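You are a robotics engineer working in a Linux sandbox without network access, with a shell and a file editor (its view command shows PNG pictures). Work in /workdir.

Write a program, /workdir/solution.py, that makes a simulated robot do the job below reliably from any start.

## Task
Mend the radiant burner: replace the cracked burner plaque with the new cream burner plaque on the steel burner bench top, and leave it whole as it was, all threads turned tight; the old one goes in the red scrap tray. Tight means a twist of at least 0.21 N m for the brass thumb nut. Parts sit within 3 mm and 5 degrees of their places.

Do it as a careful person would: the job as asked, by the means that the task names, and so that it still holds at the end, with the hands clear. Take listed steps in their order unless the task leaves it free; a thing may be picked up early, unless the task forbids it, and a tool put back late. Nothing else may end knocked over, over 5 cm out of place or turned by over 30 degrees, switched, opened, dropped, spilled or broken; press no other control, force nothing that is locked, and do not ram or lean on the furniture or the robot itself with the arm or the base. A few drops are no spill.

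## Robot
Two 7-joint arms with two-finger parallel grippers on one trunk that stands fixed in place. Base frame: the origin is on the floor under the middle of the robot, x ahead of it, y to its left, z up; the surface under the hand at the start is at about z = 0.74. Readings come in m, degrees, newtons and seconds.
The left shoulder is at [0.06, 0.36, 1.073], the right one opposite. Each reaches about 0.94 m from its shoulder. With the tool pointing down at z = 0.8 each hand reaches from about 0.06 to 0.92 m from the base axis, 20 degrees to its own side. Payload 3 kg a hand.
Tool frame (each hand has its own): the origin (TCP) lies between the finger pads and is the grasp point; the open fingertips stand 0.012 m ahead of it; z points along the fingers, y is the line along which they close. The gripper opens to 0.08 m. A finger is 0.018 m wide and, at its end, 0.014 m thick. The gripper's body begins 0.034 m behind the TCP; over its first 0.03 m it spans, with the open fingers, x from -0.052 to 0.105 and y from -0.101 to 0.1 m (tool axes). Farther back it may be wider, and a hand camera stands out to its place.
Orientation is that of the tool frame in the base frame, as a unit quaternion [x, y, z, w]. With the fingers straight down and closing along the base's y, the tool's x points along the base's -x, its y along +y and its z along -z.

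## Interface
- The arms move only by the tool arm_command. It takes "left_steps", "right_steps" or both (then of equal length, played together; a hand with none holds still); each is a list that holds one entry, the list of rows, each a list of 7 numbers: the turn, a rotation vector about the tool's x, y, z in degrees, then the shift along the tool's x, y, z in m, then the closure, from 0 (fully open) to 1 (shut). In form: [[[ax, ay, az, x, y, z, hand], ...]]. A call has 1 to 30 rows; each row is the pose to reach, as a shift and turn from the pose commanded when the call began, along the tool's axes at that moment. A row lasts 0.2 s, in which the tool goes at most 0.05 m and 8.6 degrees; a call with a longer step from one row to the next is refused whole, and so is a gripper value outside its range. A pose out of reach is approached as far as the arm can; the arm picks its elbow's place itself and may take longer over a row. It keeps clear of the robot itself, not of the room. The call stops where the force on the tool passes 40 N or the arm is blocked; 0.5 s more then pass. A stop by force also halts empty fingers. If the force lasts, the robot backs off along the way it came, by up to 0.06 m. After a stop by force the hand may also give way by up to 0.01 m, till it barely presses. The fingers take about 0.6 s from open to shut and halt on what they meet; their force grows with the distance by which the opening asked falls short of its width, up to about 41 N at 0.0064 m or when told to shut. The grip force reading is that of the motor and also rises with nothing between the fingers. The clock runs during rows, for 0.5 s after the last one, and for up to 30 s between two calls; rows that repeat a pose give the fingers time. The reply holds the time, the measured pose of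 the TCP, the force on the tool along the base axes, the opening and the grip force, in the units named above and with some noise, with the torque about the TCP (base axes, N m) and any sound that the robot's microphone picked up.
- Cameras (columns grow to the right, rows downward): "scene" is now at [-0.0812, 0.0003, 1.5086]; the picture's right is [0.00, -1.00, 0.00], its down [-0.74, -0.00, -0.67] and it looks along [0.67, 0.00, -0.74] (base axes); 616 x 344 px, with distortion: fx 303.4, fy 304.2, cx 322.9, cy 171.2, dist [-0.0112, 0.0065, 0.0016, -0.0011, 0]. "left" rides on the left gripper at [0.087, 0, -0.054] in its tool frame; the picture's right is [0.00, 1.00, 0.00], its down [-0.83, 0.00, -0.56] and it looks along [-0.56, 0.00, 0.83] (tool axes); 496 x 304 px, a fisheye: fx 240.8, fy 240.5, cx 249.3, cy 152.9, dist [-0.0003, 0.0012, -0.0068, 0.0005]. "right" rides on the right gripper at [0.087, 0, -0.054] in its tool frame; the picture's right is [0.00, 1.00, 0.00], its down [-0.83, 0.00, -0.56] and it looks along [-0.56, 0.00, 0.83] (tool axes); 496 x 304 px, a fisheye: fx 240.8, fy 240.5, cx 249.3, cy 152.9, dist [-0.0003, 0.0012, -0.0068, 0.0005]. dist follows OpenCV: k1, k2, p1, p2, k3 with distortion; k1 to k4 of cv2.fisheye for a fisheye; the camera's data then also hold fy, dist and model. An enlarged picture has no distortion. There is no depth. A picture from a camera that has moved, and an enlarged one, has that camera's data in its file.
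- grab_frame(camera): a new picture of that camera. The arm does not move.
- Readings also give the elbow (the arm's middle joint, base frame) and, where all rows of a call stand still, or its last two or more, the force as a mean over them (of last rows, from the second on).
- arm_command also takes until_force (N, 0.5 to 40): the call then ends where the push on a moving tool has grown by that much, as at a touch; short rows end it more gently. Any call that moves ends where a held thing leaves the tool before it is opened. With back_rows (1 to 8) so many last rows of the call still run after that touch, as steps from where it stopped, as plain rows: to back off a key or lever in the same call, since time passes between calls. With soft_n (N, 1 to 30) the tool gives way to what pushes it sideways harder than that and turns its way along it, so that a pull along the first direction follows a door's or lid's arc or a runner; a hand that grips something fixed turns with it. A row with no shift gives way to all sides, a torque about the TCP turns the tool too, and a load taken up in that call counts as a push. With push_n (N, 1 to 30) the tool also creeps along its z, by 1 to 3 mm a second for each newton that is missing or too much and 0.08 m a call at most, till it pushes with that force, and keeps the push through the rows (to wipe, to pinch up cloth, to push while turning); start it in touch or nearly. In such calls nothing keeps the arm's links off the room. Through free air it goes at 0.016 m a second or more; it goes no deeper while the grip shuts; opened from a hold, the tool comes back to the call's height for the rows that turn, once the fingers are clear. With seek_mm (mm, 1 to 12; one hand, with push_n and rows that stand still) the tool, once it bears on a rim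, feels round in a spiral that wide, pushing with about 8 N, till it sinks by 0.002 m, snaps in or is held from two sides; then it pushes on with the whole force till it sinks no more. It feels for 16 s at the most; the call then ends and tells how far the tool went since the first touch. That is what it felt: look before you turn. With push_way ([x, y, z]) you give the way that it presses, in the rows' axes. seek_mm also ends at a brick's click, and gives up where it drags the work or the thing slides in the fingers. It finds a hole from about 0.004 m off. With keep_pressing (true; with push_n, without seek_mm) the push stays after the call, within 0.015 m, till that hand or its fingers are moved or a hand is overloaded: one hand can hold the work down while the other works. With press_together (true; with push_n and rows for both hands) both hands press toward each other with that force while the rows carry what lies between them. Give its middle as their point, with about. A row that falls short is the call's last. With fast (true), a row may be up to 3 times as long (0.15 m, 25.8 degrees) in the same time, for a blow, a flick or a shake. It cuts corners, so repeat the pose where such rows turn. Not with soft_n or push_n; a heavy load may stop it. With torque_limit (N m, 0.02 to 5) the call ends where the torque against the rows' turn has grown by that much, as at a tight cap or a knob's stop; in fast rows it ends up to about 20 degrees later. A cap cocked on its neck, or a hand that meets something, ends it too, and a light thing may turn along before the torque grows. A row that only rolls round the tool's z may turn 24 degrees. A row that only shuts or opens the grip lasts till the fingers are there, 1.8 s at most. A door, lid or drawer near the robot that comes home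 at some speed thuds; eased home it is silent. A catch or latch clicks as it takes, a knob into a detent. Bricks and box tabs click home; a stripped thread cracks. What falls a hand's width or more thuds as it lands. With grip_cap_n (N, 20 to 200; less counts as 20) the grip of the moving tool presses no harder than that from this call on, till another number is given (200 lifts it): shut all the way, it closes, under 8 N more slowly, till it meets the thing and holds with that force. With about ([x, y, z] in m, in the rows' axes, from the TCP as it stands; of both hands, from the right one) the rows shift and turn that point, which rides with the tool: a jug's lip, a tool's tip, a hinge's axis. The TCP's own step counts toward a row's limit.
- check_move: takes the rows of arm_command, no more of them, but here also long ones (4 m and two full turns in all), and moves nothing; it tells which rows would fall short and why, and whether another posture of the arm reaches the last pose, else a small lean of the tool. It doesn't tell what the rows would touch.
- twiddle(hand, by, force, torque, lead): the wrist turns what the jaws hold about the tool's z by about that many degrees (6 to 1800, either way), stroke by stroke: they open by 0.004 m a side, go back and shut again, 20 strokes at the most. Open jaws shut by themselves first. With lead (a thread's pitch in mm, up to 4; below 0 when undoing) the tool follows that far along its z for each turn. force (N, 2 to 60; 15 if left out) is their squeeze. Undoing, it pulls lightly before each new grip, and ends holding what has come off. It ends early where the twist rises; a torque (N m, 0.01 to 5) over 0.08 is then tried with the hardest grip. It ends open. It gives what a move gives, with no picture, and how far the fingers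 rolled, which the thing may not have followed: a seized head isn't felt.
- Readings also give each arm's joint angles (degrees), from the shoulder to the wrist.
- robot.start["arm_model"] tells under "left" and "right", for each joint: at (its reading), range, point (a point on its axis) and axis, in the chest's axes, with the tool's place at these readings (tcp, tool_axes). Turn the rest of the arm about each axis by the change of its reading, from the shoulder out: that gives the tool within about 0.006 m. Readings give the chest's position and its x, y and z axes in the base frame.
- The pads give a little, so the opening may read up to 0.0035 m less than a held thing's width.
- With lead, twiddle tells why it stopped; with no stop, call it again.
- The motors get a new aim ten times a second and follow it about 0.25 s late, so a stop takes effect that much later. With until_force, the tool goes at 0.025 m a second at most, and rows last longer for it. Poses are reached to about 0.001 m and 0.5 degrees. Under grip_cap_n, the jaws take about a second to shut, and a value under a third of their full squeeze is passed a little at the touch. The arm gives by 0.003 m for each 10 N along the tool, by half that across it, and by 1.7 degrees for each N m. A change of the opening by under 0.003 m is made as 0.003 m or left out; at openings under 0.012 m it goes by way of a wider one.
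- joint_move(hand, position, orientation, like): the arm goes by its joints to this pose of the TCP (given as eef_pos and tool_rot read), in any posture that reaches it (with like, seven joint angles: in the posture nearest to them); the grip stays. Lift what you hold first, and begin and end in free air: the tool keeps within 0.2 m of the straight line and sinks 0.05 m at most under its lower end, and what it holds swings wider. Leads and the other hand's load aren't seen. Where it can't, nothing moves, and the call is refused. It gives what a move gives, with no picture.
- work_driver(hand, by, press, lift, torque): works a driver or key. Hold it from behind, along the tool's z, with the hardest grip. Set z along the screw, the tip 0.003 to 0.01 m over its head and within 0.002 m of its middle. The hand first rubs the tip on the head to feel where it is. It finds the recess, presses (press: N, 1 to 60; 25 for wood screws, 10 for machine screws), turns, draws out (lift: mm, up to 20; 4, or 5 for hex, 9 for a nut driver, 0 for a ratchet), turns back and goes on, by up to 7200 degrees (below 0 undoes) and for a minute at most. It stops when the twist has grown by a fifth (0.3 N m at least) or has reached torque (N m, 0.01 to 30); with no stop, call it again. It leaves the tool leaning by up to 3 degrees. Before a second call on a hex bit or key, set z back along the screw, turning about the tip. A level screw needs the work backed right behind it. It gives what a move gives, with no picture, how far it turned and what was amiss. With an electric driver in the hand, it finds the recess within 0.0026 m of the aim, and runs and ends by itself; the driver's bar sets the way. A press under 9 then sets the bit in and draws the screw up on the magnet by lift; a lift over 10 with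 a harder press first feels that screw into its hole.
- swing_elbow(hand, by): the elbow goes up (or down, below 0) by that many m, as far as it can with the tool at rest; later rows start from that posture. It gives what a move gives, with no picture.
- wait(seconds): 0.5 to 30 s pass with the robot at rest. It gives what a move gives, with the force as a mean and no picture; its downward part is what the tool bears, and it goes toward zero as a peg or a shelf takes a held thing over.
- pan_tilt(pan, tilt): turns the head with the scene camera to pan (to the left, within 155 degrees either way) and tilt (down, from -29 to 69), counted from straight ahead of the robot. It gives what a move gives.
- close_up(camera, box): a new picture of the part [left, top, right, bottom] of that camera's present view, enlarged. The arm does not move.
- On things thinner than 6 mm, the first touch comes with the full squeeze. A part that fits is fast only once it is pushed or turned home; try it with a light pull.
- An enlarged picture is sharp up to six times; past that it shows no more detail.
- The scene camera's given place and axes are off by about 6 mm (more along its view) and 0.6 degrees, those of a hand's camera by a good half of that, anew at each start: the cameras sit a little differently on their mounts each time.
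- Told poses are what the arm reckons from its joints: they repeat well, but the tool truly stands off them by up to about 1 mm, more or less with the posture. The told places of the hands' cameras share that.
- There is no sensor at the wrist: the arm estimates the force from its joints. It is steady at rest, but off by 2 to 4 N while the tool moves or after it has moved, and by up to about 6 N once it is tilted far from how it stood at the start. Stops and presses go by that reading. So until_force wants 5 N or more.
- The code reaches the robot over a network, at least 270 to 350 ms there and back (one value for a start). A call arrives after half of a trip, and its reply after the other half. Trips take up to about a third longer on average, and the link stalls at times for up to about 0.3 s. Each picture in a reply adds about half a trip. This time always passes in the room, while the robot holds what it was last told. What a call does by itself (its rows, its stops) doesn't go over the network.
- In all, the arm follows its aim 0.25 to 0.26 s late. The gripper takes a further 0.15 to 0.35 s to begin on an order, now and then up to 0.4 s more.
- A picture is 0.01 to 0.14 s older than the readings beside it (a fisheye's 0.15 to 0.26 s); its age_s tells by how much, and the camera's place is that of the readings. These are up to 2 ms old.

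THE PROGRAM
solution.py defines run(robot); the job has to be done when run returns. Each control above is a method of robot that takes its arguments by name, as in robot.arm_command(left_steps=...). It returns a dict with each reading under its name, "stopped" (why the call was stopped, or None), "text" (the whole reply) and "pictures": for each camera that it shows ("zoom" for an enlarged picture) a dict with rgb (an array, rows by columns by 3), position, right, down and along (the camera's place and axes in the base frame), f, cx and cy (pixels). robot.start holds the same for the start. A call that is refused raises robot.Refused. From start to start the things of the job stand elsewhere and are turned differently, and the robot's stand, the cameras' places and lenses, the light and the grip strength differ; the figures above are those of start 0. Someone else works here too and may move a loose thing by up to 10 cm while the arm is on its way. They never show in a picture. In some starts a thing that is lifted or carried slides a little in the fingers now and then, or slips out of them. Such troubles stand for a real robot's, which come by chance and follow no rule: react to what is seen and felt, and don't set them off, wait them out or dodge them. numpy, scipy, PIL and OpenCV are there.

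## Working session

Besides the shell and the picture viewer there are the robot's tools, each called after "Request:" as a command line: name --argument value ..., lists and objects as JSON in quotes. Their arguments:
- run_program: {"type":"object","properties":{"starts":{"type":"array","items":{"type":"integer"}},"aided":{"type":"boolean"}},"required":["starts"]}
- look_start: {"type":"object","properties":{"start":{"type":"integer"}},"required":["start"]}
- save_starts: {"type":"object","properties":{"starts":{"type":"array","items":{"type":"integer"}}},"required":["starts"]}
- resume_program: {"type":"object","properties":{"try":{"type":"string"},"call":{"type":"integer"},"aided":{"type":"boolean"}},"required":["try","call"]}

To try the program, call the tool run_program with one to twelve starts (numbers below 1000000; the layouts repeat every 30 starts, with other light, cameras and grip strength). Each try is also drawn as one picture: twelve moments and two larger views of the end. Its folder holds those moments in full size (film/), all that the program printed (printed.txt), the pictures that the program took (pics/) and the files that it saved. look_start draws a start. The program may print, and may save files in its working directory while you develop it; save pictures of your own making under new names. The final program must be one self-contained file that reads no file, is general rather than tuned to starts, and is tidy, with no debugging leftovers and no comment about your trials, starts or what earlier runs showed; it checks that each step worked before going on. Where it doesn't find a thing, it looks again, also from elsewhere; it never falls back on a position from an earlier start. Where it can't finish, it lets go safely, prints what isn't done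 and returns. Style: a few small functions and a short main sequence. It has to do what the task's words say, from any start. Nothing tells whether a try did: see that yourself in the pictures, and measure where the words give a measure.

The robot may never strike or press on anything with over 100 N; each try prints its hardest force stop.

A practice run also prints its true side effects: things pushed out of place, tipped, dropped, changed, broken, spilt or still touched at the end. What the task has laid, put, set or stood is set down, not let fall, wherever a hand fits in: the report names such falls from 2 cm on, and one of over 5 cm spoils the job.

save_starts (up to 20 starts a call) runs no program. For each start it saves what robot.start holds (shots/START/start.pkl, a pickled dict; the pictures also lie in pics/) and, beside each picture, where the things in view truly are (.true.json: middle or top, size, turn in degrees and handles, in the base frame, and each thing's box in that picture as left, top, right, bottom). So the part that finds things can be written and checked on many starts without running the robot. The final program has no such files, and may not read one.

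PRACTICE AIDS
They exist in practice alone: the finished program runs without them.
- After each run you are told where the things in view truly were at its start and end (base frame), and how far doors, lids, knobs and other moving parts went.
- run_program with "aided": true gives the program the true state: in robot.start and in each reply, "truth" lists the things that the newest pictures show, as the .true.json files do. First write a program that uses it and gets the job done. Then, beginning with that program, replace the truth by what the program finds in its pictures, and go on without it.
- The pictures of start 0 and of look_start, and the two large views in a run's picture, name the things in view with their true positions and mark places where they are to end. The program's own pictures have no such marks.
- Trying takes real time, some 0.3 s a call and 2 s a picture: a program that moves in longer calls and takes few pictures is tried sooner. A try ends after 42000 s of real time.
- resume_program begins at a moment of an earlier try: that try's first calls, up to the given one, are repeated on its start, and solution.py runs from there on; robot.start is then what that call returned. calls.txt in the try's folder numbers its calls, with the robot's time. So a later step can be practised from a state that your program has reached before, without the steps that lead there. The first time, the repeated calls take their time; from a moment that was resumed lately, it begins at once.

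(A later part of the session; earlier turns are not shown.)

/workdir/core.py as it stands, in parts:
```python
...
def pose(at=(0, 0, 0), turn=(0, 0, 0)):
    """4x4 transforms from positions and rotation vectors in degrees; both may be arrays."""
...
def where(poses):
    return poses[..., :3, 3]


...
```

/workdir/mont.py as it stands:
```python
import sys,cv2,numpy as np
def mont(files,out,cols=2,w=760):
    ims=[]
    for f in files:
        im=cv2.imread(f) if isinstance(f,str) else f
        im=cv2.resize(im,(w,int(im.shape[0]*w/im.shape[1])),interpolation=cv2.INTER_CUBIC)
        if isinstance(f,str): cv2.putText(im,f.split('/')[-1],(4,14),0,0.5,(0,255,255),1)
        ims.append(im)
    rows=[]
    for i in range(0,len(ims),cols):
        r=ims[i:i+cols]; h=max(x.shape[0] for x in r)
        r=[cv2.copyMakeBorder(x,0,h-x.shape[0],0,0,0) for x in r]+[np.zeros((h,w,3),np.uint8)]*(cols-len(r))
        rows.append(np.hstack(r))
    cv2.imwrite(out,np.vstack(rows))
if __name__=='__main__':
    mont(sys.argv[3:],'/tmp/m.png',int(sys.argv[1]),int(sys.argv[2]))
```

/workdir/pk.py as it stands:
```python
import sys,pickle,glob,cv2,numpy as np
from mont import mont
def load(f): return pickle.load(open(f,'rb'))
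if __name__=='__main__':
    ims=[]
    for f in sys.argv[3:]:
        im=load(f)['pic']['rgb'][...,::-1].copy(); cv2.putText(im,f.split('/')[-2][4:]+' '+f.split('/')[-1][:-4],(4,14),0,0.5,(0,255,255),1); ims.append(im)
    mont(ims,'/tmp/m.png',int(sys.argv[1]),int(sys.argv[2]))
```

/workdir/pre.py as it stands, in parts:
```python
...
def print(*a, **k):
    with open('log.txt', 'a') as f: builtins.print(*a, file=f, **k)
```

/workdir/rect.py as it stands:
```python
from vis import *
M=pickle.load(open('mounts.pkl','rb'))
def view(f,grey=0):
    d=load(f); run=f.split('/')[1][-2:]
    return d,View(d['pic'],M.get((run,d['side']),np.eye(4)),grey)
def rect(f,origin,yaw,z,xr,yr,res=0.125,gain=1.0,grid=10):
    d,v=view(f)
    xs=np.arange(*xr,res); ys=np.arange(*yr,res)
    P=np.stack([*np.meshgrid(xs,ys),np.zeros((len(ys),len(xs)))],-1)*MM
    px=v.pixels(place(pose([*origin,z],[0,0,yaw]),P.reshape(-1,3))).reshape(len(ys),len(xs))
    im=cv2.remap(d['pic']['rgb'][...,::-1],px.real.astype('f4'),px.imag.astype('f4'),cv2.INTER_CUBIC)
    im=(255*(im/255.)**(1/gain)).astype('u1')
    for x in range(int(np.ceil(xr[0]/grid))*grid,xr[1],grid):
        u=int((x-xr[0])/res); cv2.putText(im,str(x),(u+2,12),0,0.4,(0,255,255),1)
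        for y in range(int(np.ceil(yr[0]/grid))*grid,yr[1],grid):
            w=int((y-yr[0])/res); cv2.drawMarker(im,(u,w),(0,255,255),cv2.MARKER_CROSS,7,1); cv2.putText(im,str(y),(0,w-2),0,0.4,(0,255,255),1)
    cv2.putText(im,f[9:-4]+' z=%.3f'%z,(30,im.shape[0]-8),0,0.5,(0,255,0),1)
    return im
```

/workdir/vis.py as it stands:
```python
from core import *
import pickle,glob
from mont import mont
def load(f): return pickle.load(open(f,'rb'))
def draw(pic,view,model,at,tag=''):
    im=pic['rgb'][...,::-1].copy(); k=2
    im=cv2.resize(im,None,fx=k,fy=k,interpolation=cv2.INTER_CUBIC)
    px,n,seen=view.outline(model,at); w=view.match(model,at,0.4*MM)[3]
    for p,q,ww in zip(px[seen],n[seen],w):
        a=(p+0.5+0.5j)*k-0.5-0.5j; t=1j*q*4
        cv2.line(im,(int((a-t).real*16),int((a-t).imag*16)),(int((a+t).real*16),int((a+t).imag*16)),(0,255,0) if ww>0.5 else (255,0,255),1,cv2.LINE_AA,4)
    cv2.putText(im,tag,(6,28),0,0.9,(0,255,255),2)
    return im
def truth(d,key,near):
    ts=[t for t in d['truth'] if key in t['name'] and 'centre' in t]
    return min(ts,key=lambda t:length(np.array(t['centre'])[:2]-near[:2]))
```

View /tmp/m.png

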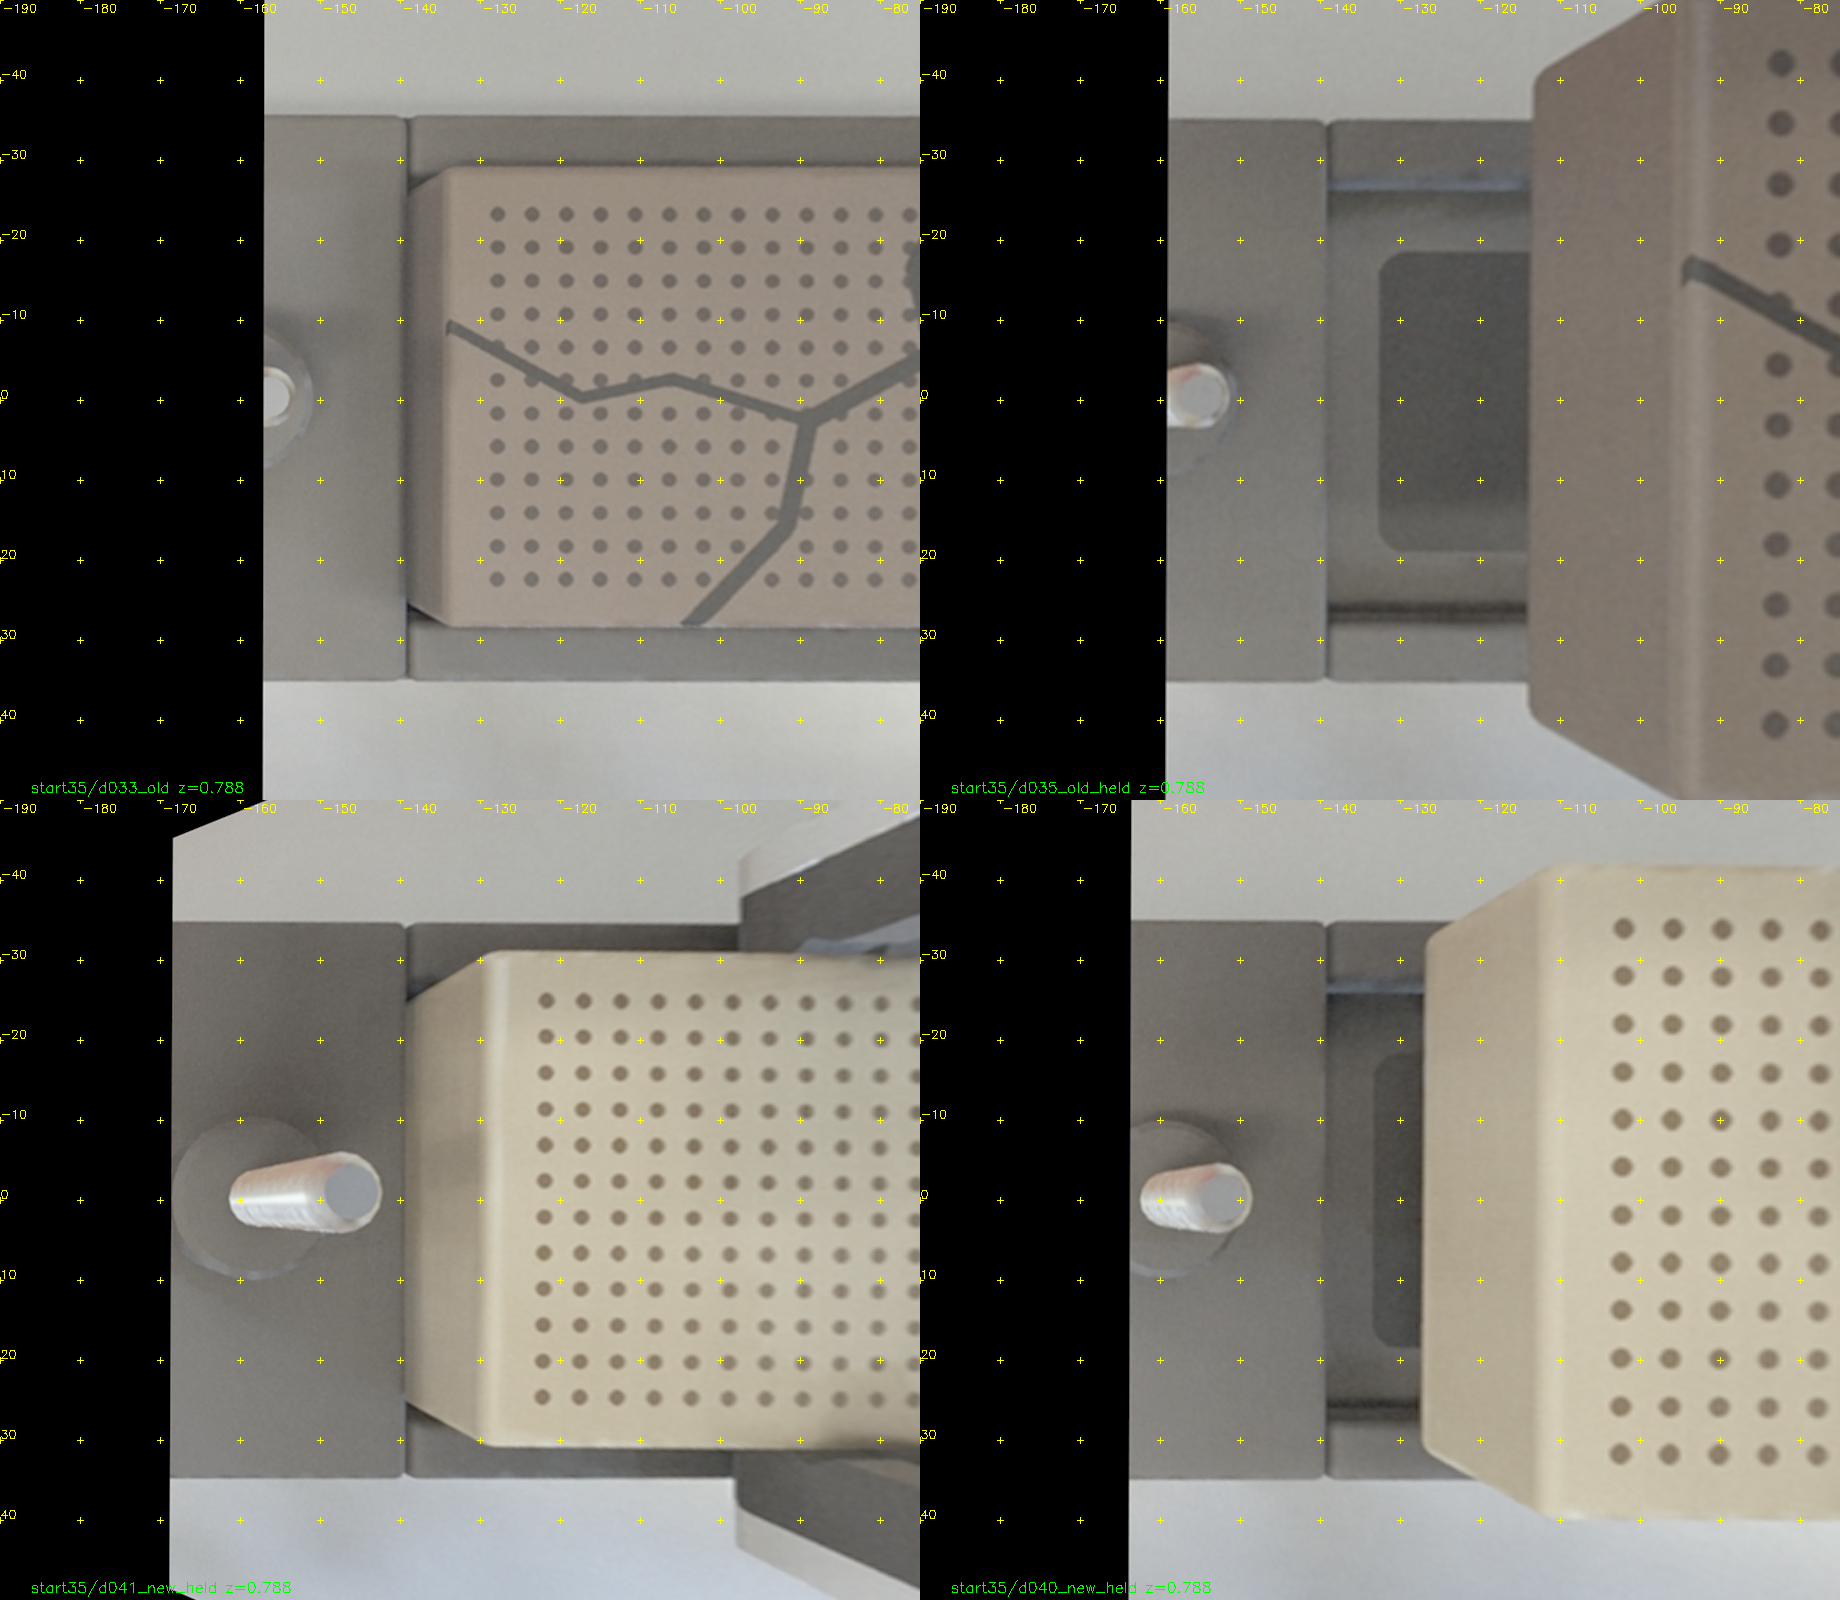

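```bash
cd /workdir; r=runs/016_start35; python pk.py 4 420 $r/d002* $r/d010* $r/d011* $r/d013* $r/d025* $r/d026* $r/d027* $r/d029* $r/d030* $r/d031* $r/d033* $r/d034* $r/d035* $r/d036* $r/d037* $r/d038*
```

```text
(no output)
```

View /tmp/m.png

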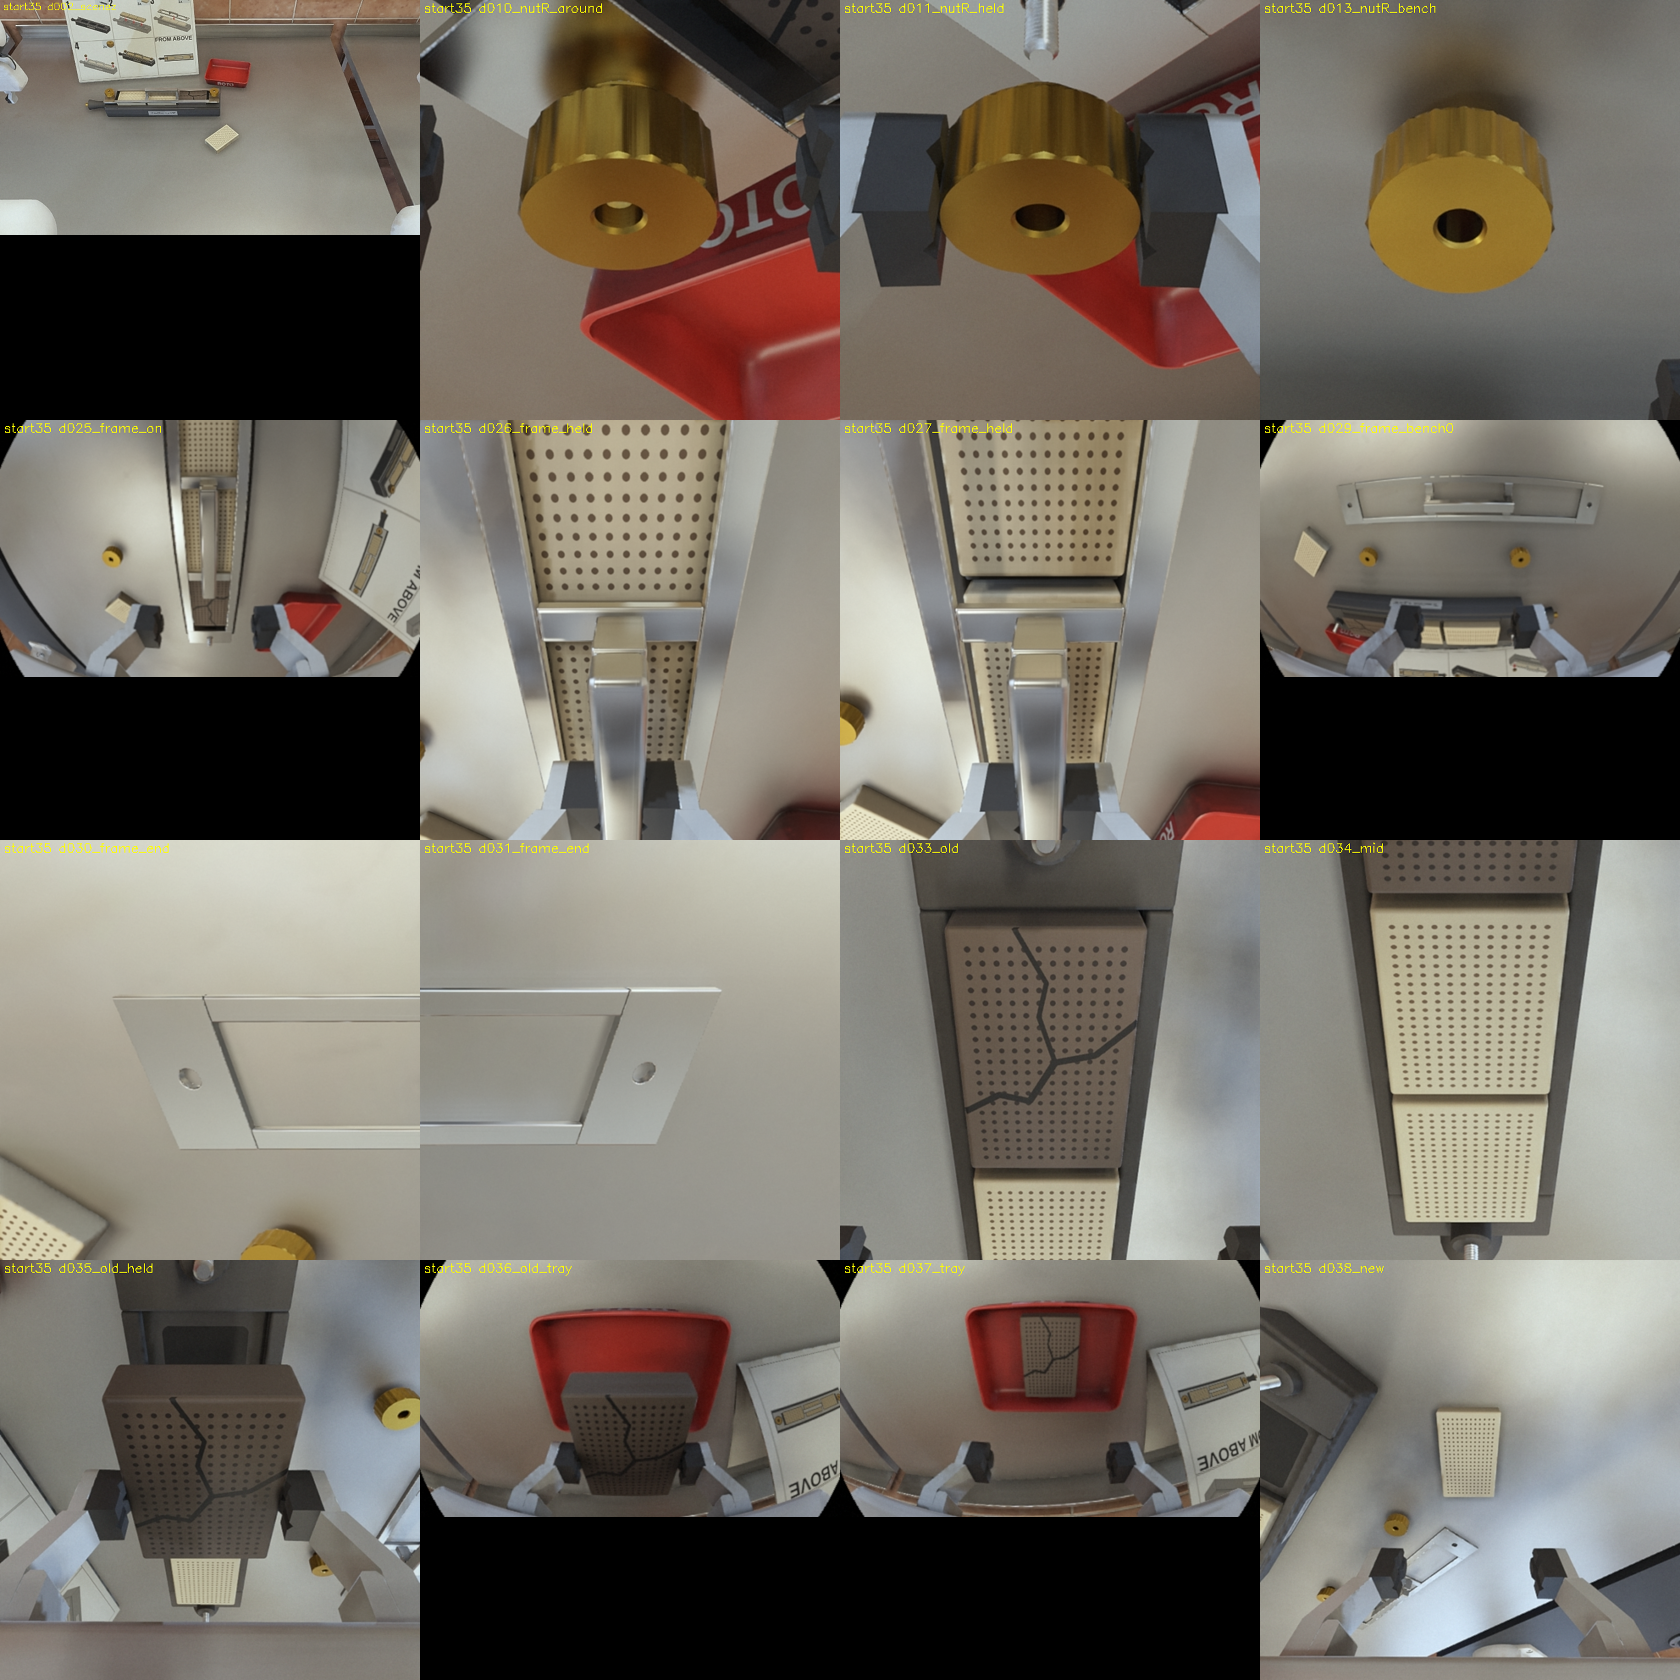

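```bash
cd /workdir; cat > m1.py <<'E'
from rect import *
r='runs/016_start35/'
d=load(r+'d030_frame_end.pkl'); 
for t in d['truth']: print({k:v for k,v in t.items() if k!='box'})
ims=[]
for r in ('runs/016_start35/','runs/016_start30/'):
  for f,z,xr in ((glob.glob(r+'*frame_end*')[0],0.744,None),(glob.glob(r+'*frame_end*')[1],0.744,None)):
    d,v=view(f); t=truth(d,'frame',d['p'])
    s=np.sign(d['pic']['cx']-248)
    c=where(v.camera)+v.camera[:3,:3]@[(248-d['pic']['cx'])/v.f,(248-d['pic']['cy'])/v.f,1]*0.15
    s=np.sign((pose(turn=[0,0,t['yaw']])[:3,0])@(c-t['centre']))
    ims.append(rect(f,t['centre'][:2],t['yaw']+(0 if s>0 else 180),z,(90,190),(-40,40)))
mont(ims,'/tmp/m.png',2,800)
E
python m1.py
```

```text
{'name': 'cream burner plaque', 'centre': [0.625, 0.284, 0.789], 'size': [0.088, 0.054, 0.018], 'yaw': -90.0, 'tilt': 0, 'foot_top_z': [0.78, 0.798]}
{'name': 'cream burner plaque', 'centre': [0.625, 0.19, 0.789], 'size': [0.088, 0.054, 0.018], 'yaw': -90.0, 'tilt': 0, 'foot_top_z': [0.78, 0.798]}
{'name': 'cream burner plaque', 'centre': [0.492, 0.004, 0.749], 'size': [0.088, 0.054, 0.018], 'yaw': -48.0, 'tilt': 0, 'foot_top_z': [0.74, 0.758]}
{'name': 'plaque clamp frame', 'centre': [0.415, 0.28, 0.755], 'size': [0.356, 0.06, 0.031], 'yaw': -90.0, 'tilt': 0, 'foot_top_z': [0.74, 0.771]}
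{'name': 'brass thumb nut', 'centre': [0.496, 0.351, 0.749], 'size': [0.028, 0.028, 0.018], 'yaw': -129.0, 'tilt': 0, 'foot_top_z': [0.74, 0.758]}
{'name': 'brass thumb nut', 'centre': [0.495, 0.131, 0.749], 'size': [0.028, 0.028, 0.018], 'yaw': 151.0, 'tilt': 0, 'foot_top_z': [0.74, 0.758]}
{'name': 'cracked burner plaque', 'centre': [0.625, 0.096, 0.789], 'size': [0.088, 0.054, 0.018], 'yaw': -90.0, 'tilt': 0, 'foot_top_z': [0.78, 0.798]}
{'name': 'red scrap tray', 'top': [0.778, -0.018, 0.744], 'size': [0.136, 0.101], 'yaw': -100.0}
{'name': 'radiant burner body', 'centre': [0.625, 0.226, 0.778], 'size': [0.432, 0.076, 0.077], 'yaw': -90.0, 'tilt': 0, 'foot_top_z': [0.74, 0.817]}
```

View /tmp/m.png

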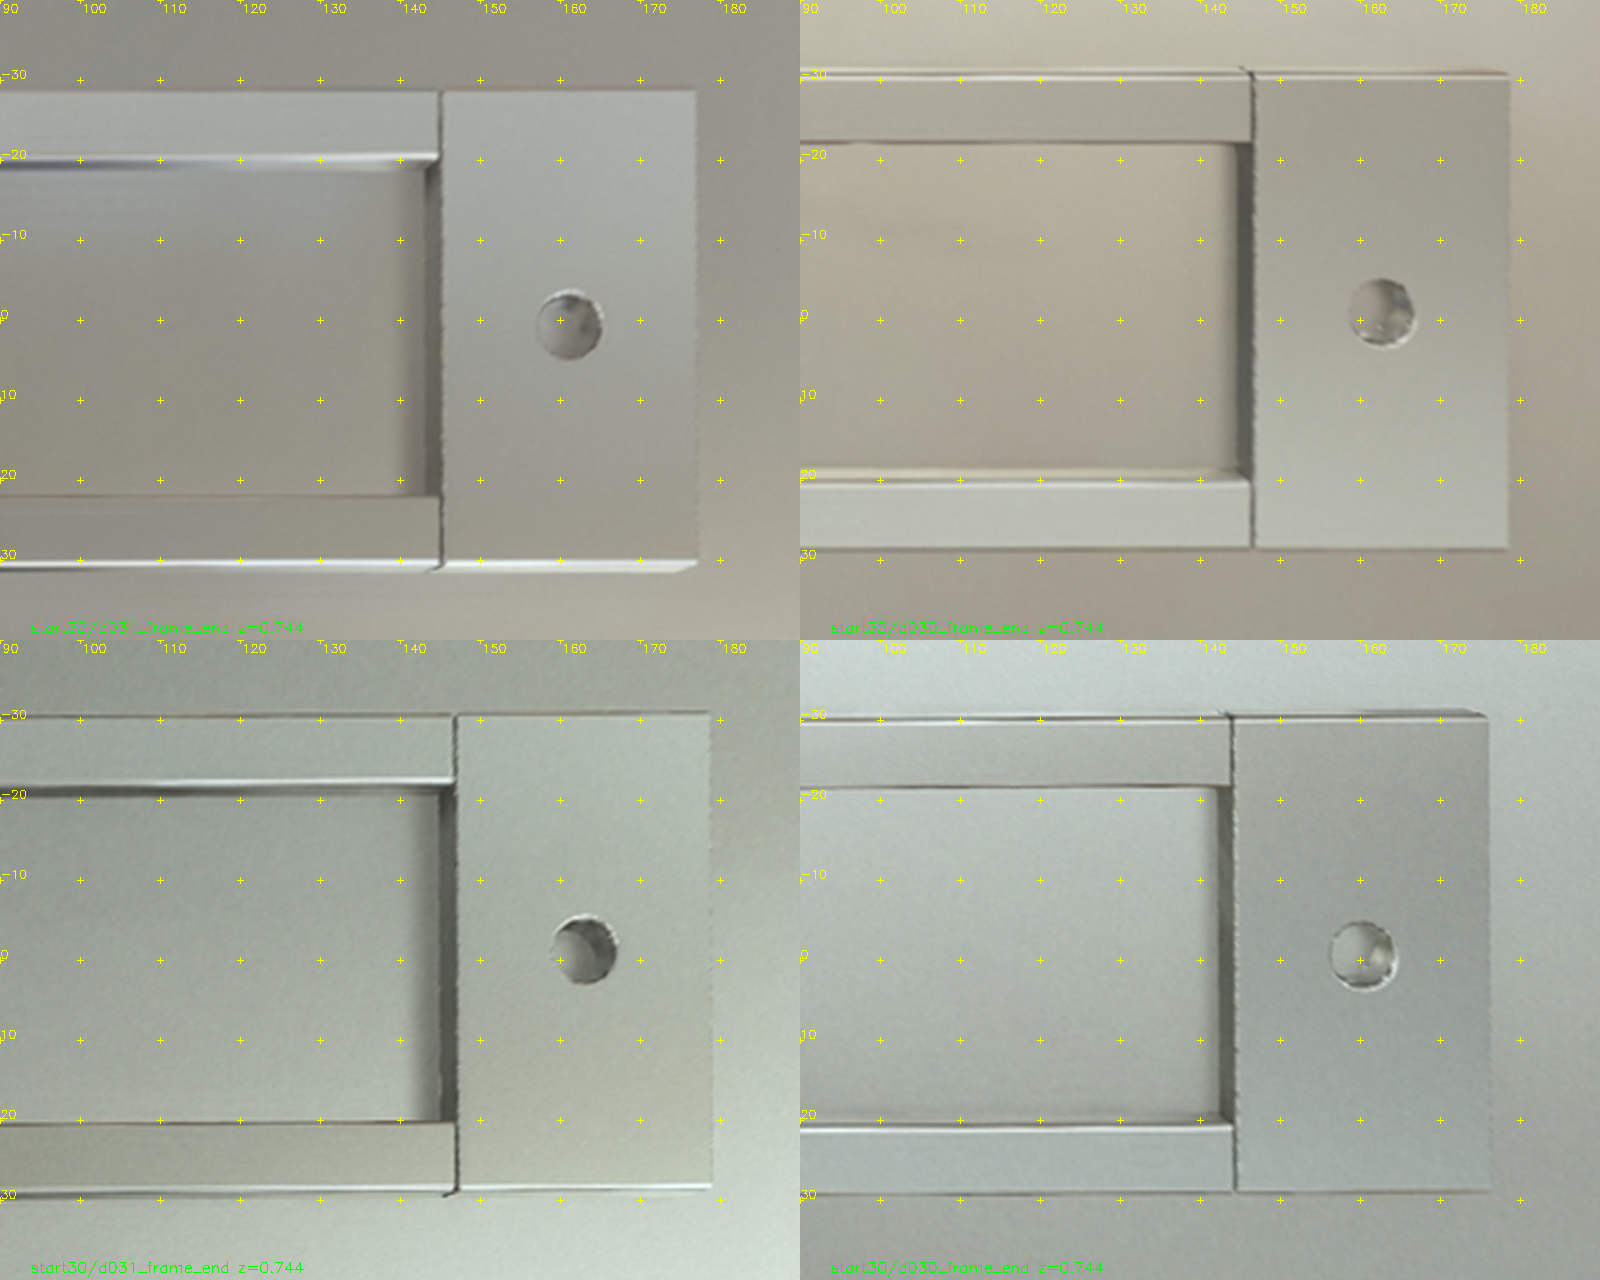

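```bash
cd /workdir; cat > m1.py <<'E'
from rect import *
ims=[]
for r in ('runs/016_start35/','runs/016_start30/'):
  f=sorted(glob.glob(r+'*frame_held*'))[0]
  d,v=view(f); t=truth(d,'frame',d['p']); print(t['foot_top_z'],d['p'],t['centre'])
  yaw=t['yaw']; s=np.sign((pose(turn=[0,0,yaw])[:3,0])@(where(v.camera)-t['centre']))
  for z in (t['foot_top_z'][0]+0.004,t['foot_top_z'][1]):
    ims.append(rect(f,t['centre'][:2],yaw+(0 if s>0 else 180),z,(0,100),(-40,40)))
mont(ims,'/tmp/m.png',2,800)
E
python m1.py
```

```text
[0.798, 0.829] [0.6252 0.1899 0.8235] [0.625, 0.19, 0.813]
[0.798, 0.829] [0.7247 0.1403 0.8248] [0.725, 0.14, 0.813]
```

View /tmp/m.png

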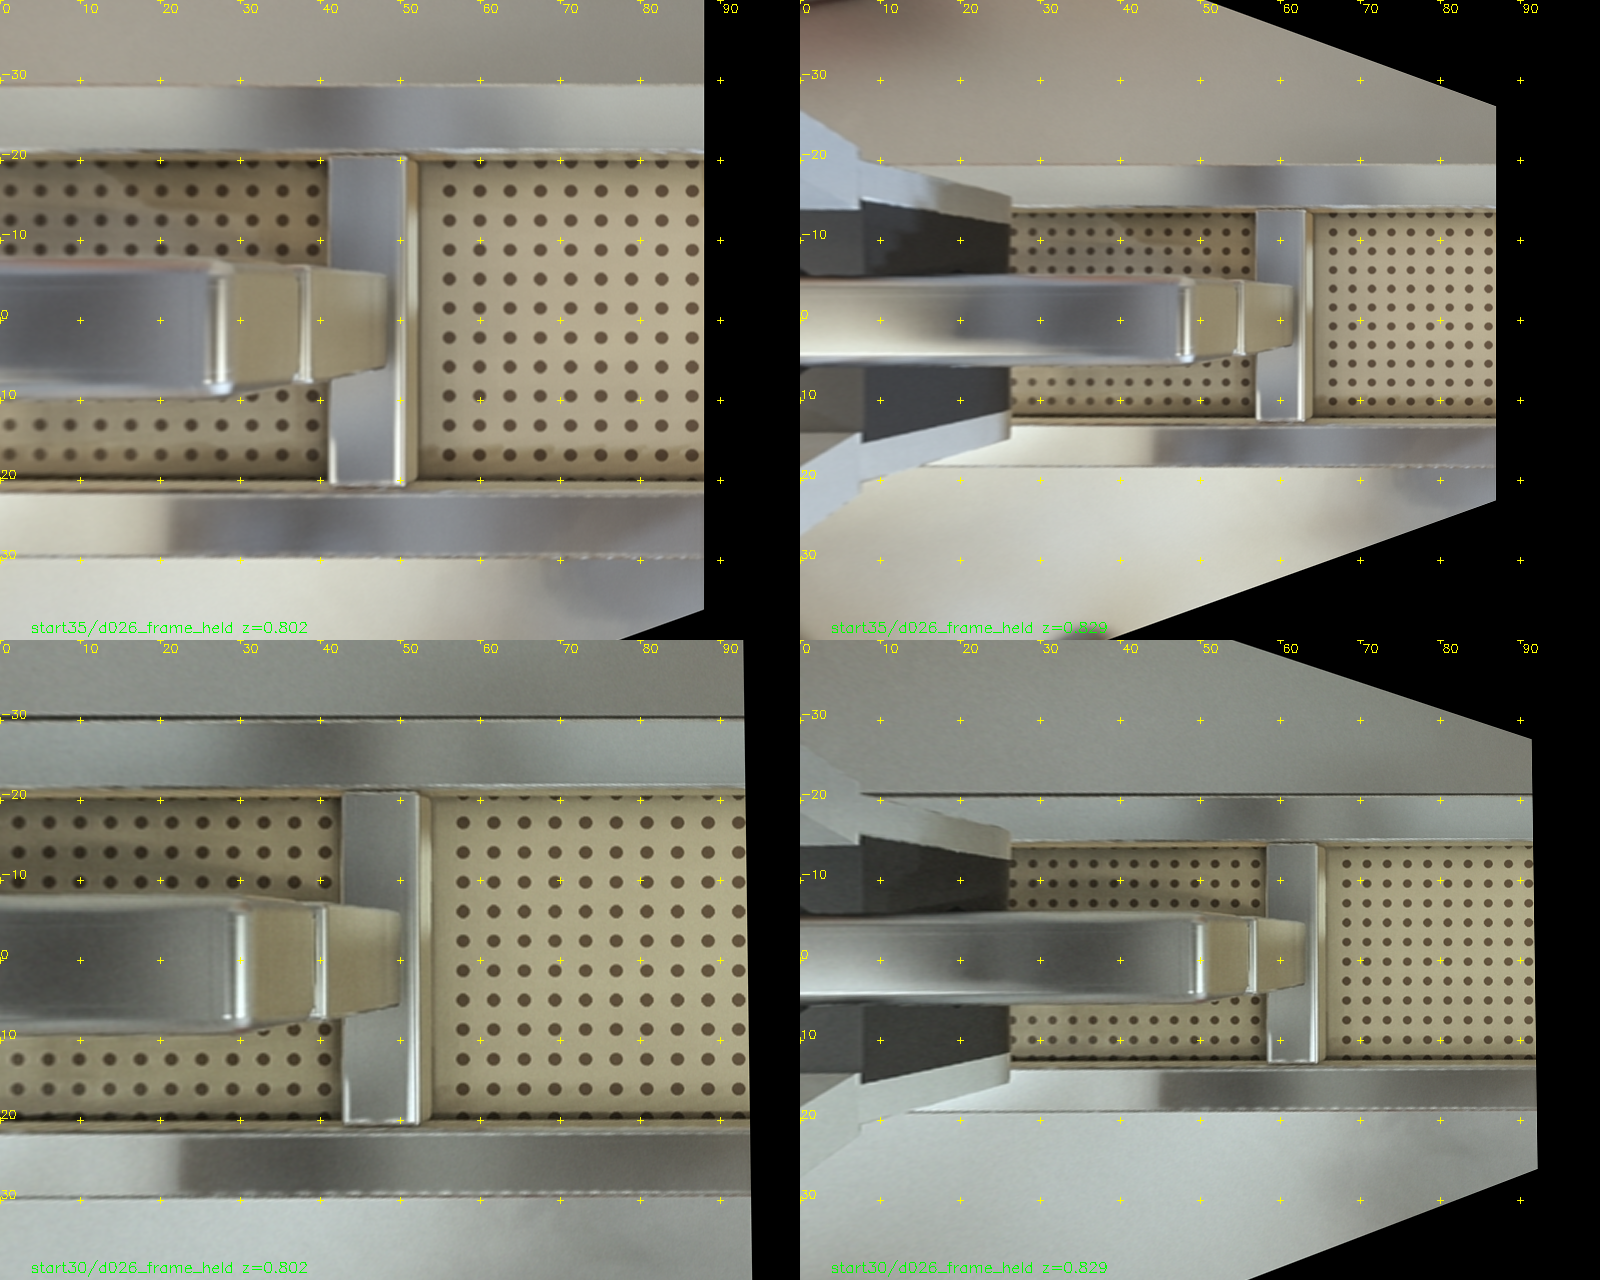

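```bash
cd /workdir; grep -h -A3 "twiddle" runs/00[4-9]*/printed.txt runs/01[0-3]*/printed.txt | cut -c1-330 | head -70
```

```text
>> twiddle {'by': -360, 'force': 30, 'lead': -1.0}
     clock: 30.9
     right_eef_pos: [0.6242, -0.0219, 0.818]
     right_tool_rot: [1.0, 0.0, 0.002, -0.001]
--
>> twiddle {'by': -360, 'force': 30, 'lead': -1.0}
     clock: 65.7
     right_eef_pos: [0.6245, -0.0219, 0.8192]
     right_tool_rot: [1.0, 0.001, 0.001, -0.004]
--
>> twiddle {'by': -1800, 'force': 30, 'lead': -1.0}
     clock: 129.0
     right_eef_pos: [0.6249, -0.0224, 0.8222]
     right_tool_rot: [0.818, 0.576, -0.003, 0.0]
--
>> twiddle {'by': -1800, 'force': 30, 'lead': -1.0}
     clock: 188.4
     right_eef_pos: [0.6248, -0.0221, 0.8284]
     right_tool_rot: [0.816, 0.578, 0.002, 0.004]
--
>> twiddle {'by': -1800, 'force': 30, 'lead': -1.0}
     clock: 277.2
     left_eef_pos: [0.6247, 0.3016, 0.8189]
     left_tool_rot: [0.911, -0.413, -0.001, 0.006]
--
>> twiddle {'by': -1800, 'force': 30, 'lead': -1.0}
     clock: 352.8
     left_eef_pos: [0.6247, 0.3012, 0.8215]
     left_tool_rot: [0.912, -0.41, 0.005, 0.001]
--
>> twiddle {'by': -1800, 'force': 30, 'lead': -1.0}
     clock: 417.1
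     left_eef_pos: [0.6248, 0.3012, 0.8233]
     left_tool_rot: [0.912, -0.409, 0.004, 0.001]
--
>> twiddle {'by': -1800, 'force': 30, 'lead': -1.0}
     clock: 491.4
     left_eef_pos: [0.6237, 0.3022, 0.8241]
     left_tool_rot: [0.879, 0.476, 0.002, 0.001]
--
>> twiddle {'by': -1800, 'force': 30, 'lead': -1.0}
     clock: 532.9
     left_eef_pos: [0.6234, 0.302, 0.8279]
     left_tool_rot: [0.892, -0.452, 0.004, -0.003]
--
 237.5 r twiddle {'by': 90, 'torque': 0.15, 'lead': 1.0, 'force': 30} -> [ 0.6257 -0.0219  0.817 ] yaw 6.9 lean [ 0.  -0.2] w 0.0428 ff 0 F [2.3, -2.8, -0.2] Tz -0.11 J [23, 39, 9, 102, -9, 40, 30]
        | fingers rolled: 48.0
        | strokes: 2
        | stopped: the twist at the wrist rose to the torque asked for
--
 250.7 r twiddle {'by': 90, 'torque': 0.15, 'lead': 1.0, 'force': 30} -> [ 0.6257 -0.022   0.8168] yaw -3.4 lean [-0.  -0.2] w 0.0417 ff 0 F [-0.1, -2.0, -1.5] Tz -0.36 J [25, 39, 7, 102, -7, 40, 38]
        | fingers rolled: 2.0
        | strokes: 2
        | stopped: the twist at the wrist rose to the torque asked for
--
 265.6 r twiddle {'by': 90, 'torque': 0.21, 'lead': 1.0, 'force': 30} -> [ 0.6255 -0.022   0.8168] yaw -13.2 lean [-0.  -0.2] w 0.0418 ff 0 F [0.1, 0.5, -3.5] Tz -0.07 J [27, 39, 4, 102, -5, 39, 47]
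        | fingers rolled: 37.0
        | strokes: 2
        | stopped: the twist at the wrist rose to the torque asked for
--
 278.1 r twiddle {'by': 90, 'torque': 0.25, 'lead': 1.0, 'force': 30} -> [ 0.6254 -0.022   0.8168] yaw -13.7 lean [-0.  -0.3] w 0.0418 ff 0 F [1.3, 0.5, -2.2] Tz -0.09 J [27, 39, 4, 102, -5, 39, 47]
        | fingers rolled: 0.0
        | strokes: 2
        | stopped: the twist at the wrist rose to the torque asked for
--
 290.8 r twiddle {'by': 90, 'torque': 0.3, 'lead': 1.0, 'force': 30} -> [ 0.6253 -0.022   0.8169] yaw -17.1 lean [-0.1 -0.3] w 0.0418 ff 0 F [-0.1, -1.9, -0.2] Tz -0.08 J [28, 39, 4, 102, -4, 39, 50]
        | fingers rolled: 1.0
        | strokes: 2
        | stopped: the twist at the wrist rose to the torque asked for
--
```

```bash
cd /workdir; grep -B4 -A3 "left the tool" runs/016_*/log.txt | grep -v "^--" | cut -c11-200 | sed 's/ J \[.*//' | grep -i -B3 -A3 "frame" | head -60; cat runs/016_start35/printed.txt | tail -20
```

```text
tart40/log.txt- 431.3 l grip  -> [0.4653 0.0094 0.7658] yaw -90.0 lean [0.2 0. ] w 0.0118 ff 38 F [-0.5, 2.9, 1.6] Tz 0.04
tart40/log.txt- 433.9 l go [0.465 0.01  0.855] -90  -> [0.465  0.0104 0.8503] yaw -90.0 lean [0.  0.3] w 0.0000 ff 29 F [-1.7, -1.6, 2.1] Tz -0.08
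tart40/log.txt:        | stopped in row 3 (left hand): the held thing left the tool; the commanded pose is now the measured one
tart40/log.txt-   INHAND frame [-1.4  2.5 95.3] dyaw 0.0 tilt 0
tart40/log.txt- 439.9 l go [ 0.675 -0.01   0.855] -90  -> [ 0.675  -0.0094  0.8549] yaw -90.0 lean [0.2 0. ] w 0.0000 ff 28 F [-2.3, 0.1, 3.4] Tz -0.12
tart40/log.txt-   INHAND frame [  18.1 -208.   100. ] dyaw 0.0 tilt 0
tart40/log.txt- 484.6 r go [ 0.675 -0.172  0.845] 123  -> [ 0.5626 -0.1617  0.8436] yaw 30.7 lean [0.4 1.5] w 0.0053 ff 36 F [2.4, -3.1, -16.2] Tz -0.32
tart40/log.txt-        | stopped in row 6 (right hand): the force on the tool passed its limit at 50 N (the readings are from after the stop); the commanded pose is now the measured one
tart40/log.txt-   INHAND nutR [17.7  3.6 95.1] dyaw -63.7 tilt 0
--
tart40/log.txt-   INHAND nutR [110.2  72.6  88.8] dyaw -64.0 tilt 3
tart41/log.txt- 286.5 l grip  -> [0.6754 0.1901 0.8246] yaw -90.0 lean [-0.2 -0.1] w 0.0116 ff 36 F [-1.6, 1.1, -0.4] Tz 0.10
tart41/log.txt- 289.0 l go [0.675 0.19  0.85 ] -90  -> [0.6746 0.1903 0.8496] yaw -90.0 lean [0.  0.3] w 0.0112 ff 37 F [-2.5, 0.4, -3.2] Tz -0.07
tart41/log.txt-   INHAND frame [ 0.7  0.5 24.6] dyaw 0.0 tilt 1
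tart41/log.txt- 291.1 l go [0.405 0.19  0.85 ] -90  -> [0.5963 0.1895 0.8495] yaw -90.0 lean [-0.1 -0.1] w 0.0000 ff 18 F [-1.7, 1.7, -1.0] Tz 0.06
tart41/log.txt:        | stopped in row 3 (left hand): the held thing left the tool; the commanded pose is now the measured one
tart41/log.txt-   INHAND frame [ 1.6 74.6 36.6] dyaw 0.0 tilt 0
tart41/log.txt- 293.1 l go [0.405 0.19  0.79 ] -90  -> [0.4045 0.19   0.7904] yaw -90.0 lean [-0.2 -0.3] w 0.0000 ff 19 F [-0.5, 1.5, -1.5] Tz 0.13
tart41/log.txt-   INHAND frame [  0.9 266.6 -21.1] dyaw 0.0 tilt 0
tart41/log.txt- 485.4 l go [0.545 0.379 0.755] 0  -> [0.5453 0.379  0.7556] yaw 0.2 lean [ 0.1 -0.3] w 0.0480 ff 0 F [-1.8, 0.8, -1.3] Tz 0.01
tart41/log.txt- 486.4 l go [0.545 0.379 0.755] 0  -> [0.5443 0.3785 0.7543] yaw 0.2 lean [0.1 0.3] w 0.0480 ff 0 F [-0.2, 0.8, -1.0] Tz 0.12
tart41/log.txt- 488.5 l grip  -> [0.5444 0.3785 0.7543] yaw 0.2 lean [0.1 0.2] w 0.0264 ff 37 F [-0.2, 0.7, -1.0] Tz 0.13
```

```bash
cd /workdir; cat > m1.py <<'E'
from rect import *
ims=[]
for r in ('30','31','36','38','39','43'):
  d=load(f'runs/016_start{r}/d002_scenez.pkl'); ims.append(d['pic']['rgb'][...,::-1].copy())
mont(ims,'/tmp/m.png',2,924)
E
python m1.py
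```

```text
(no output)
```

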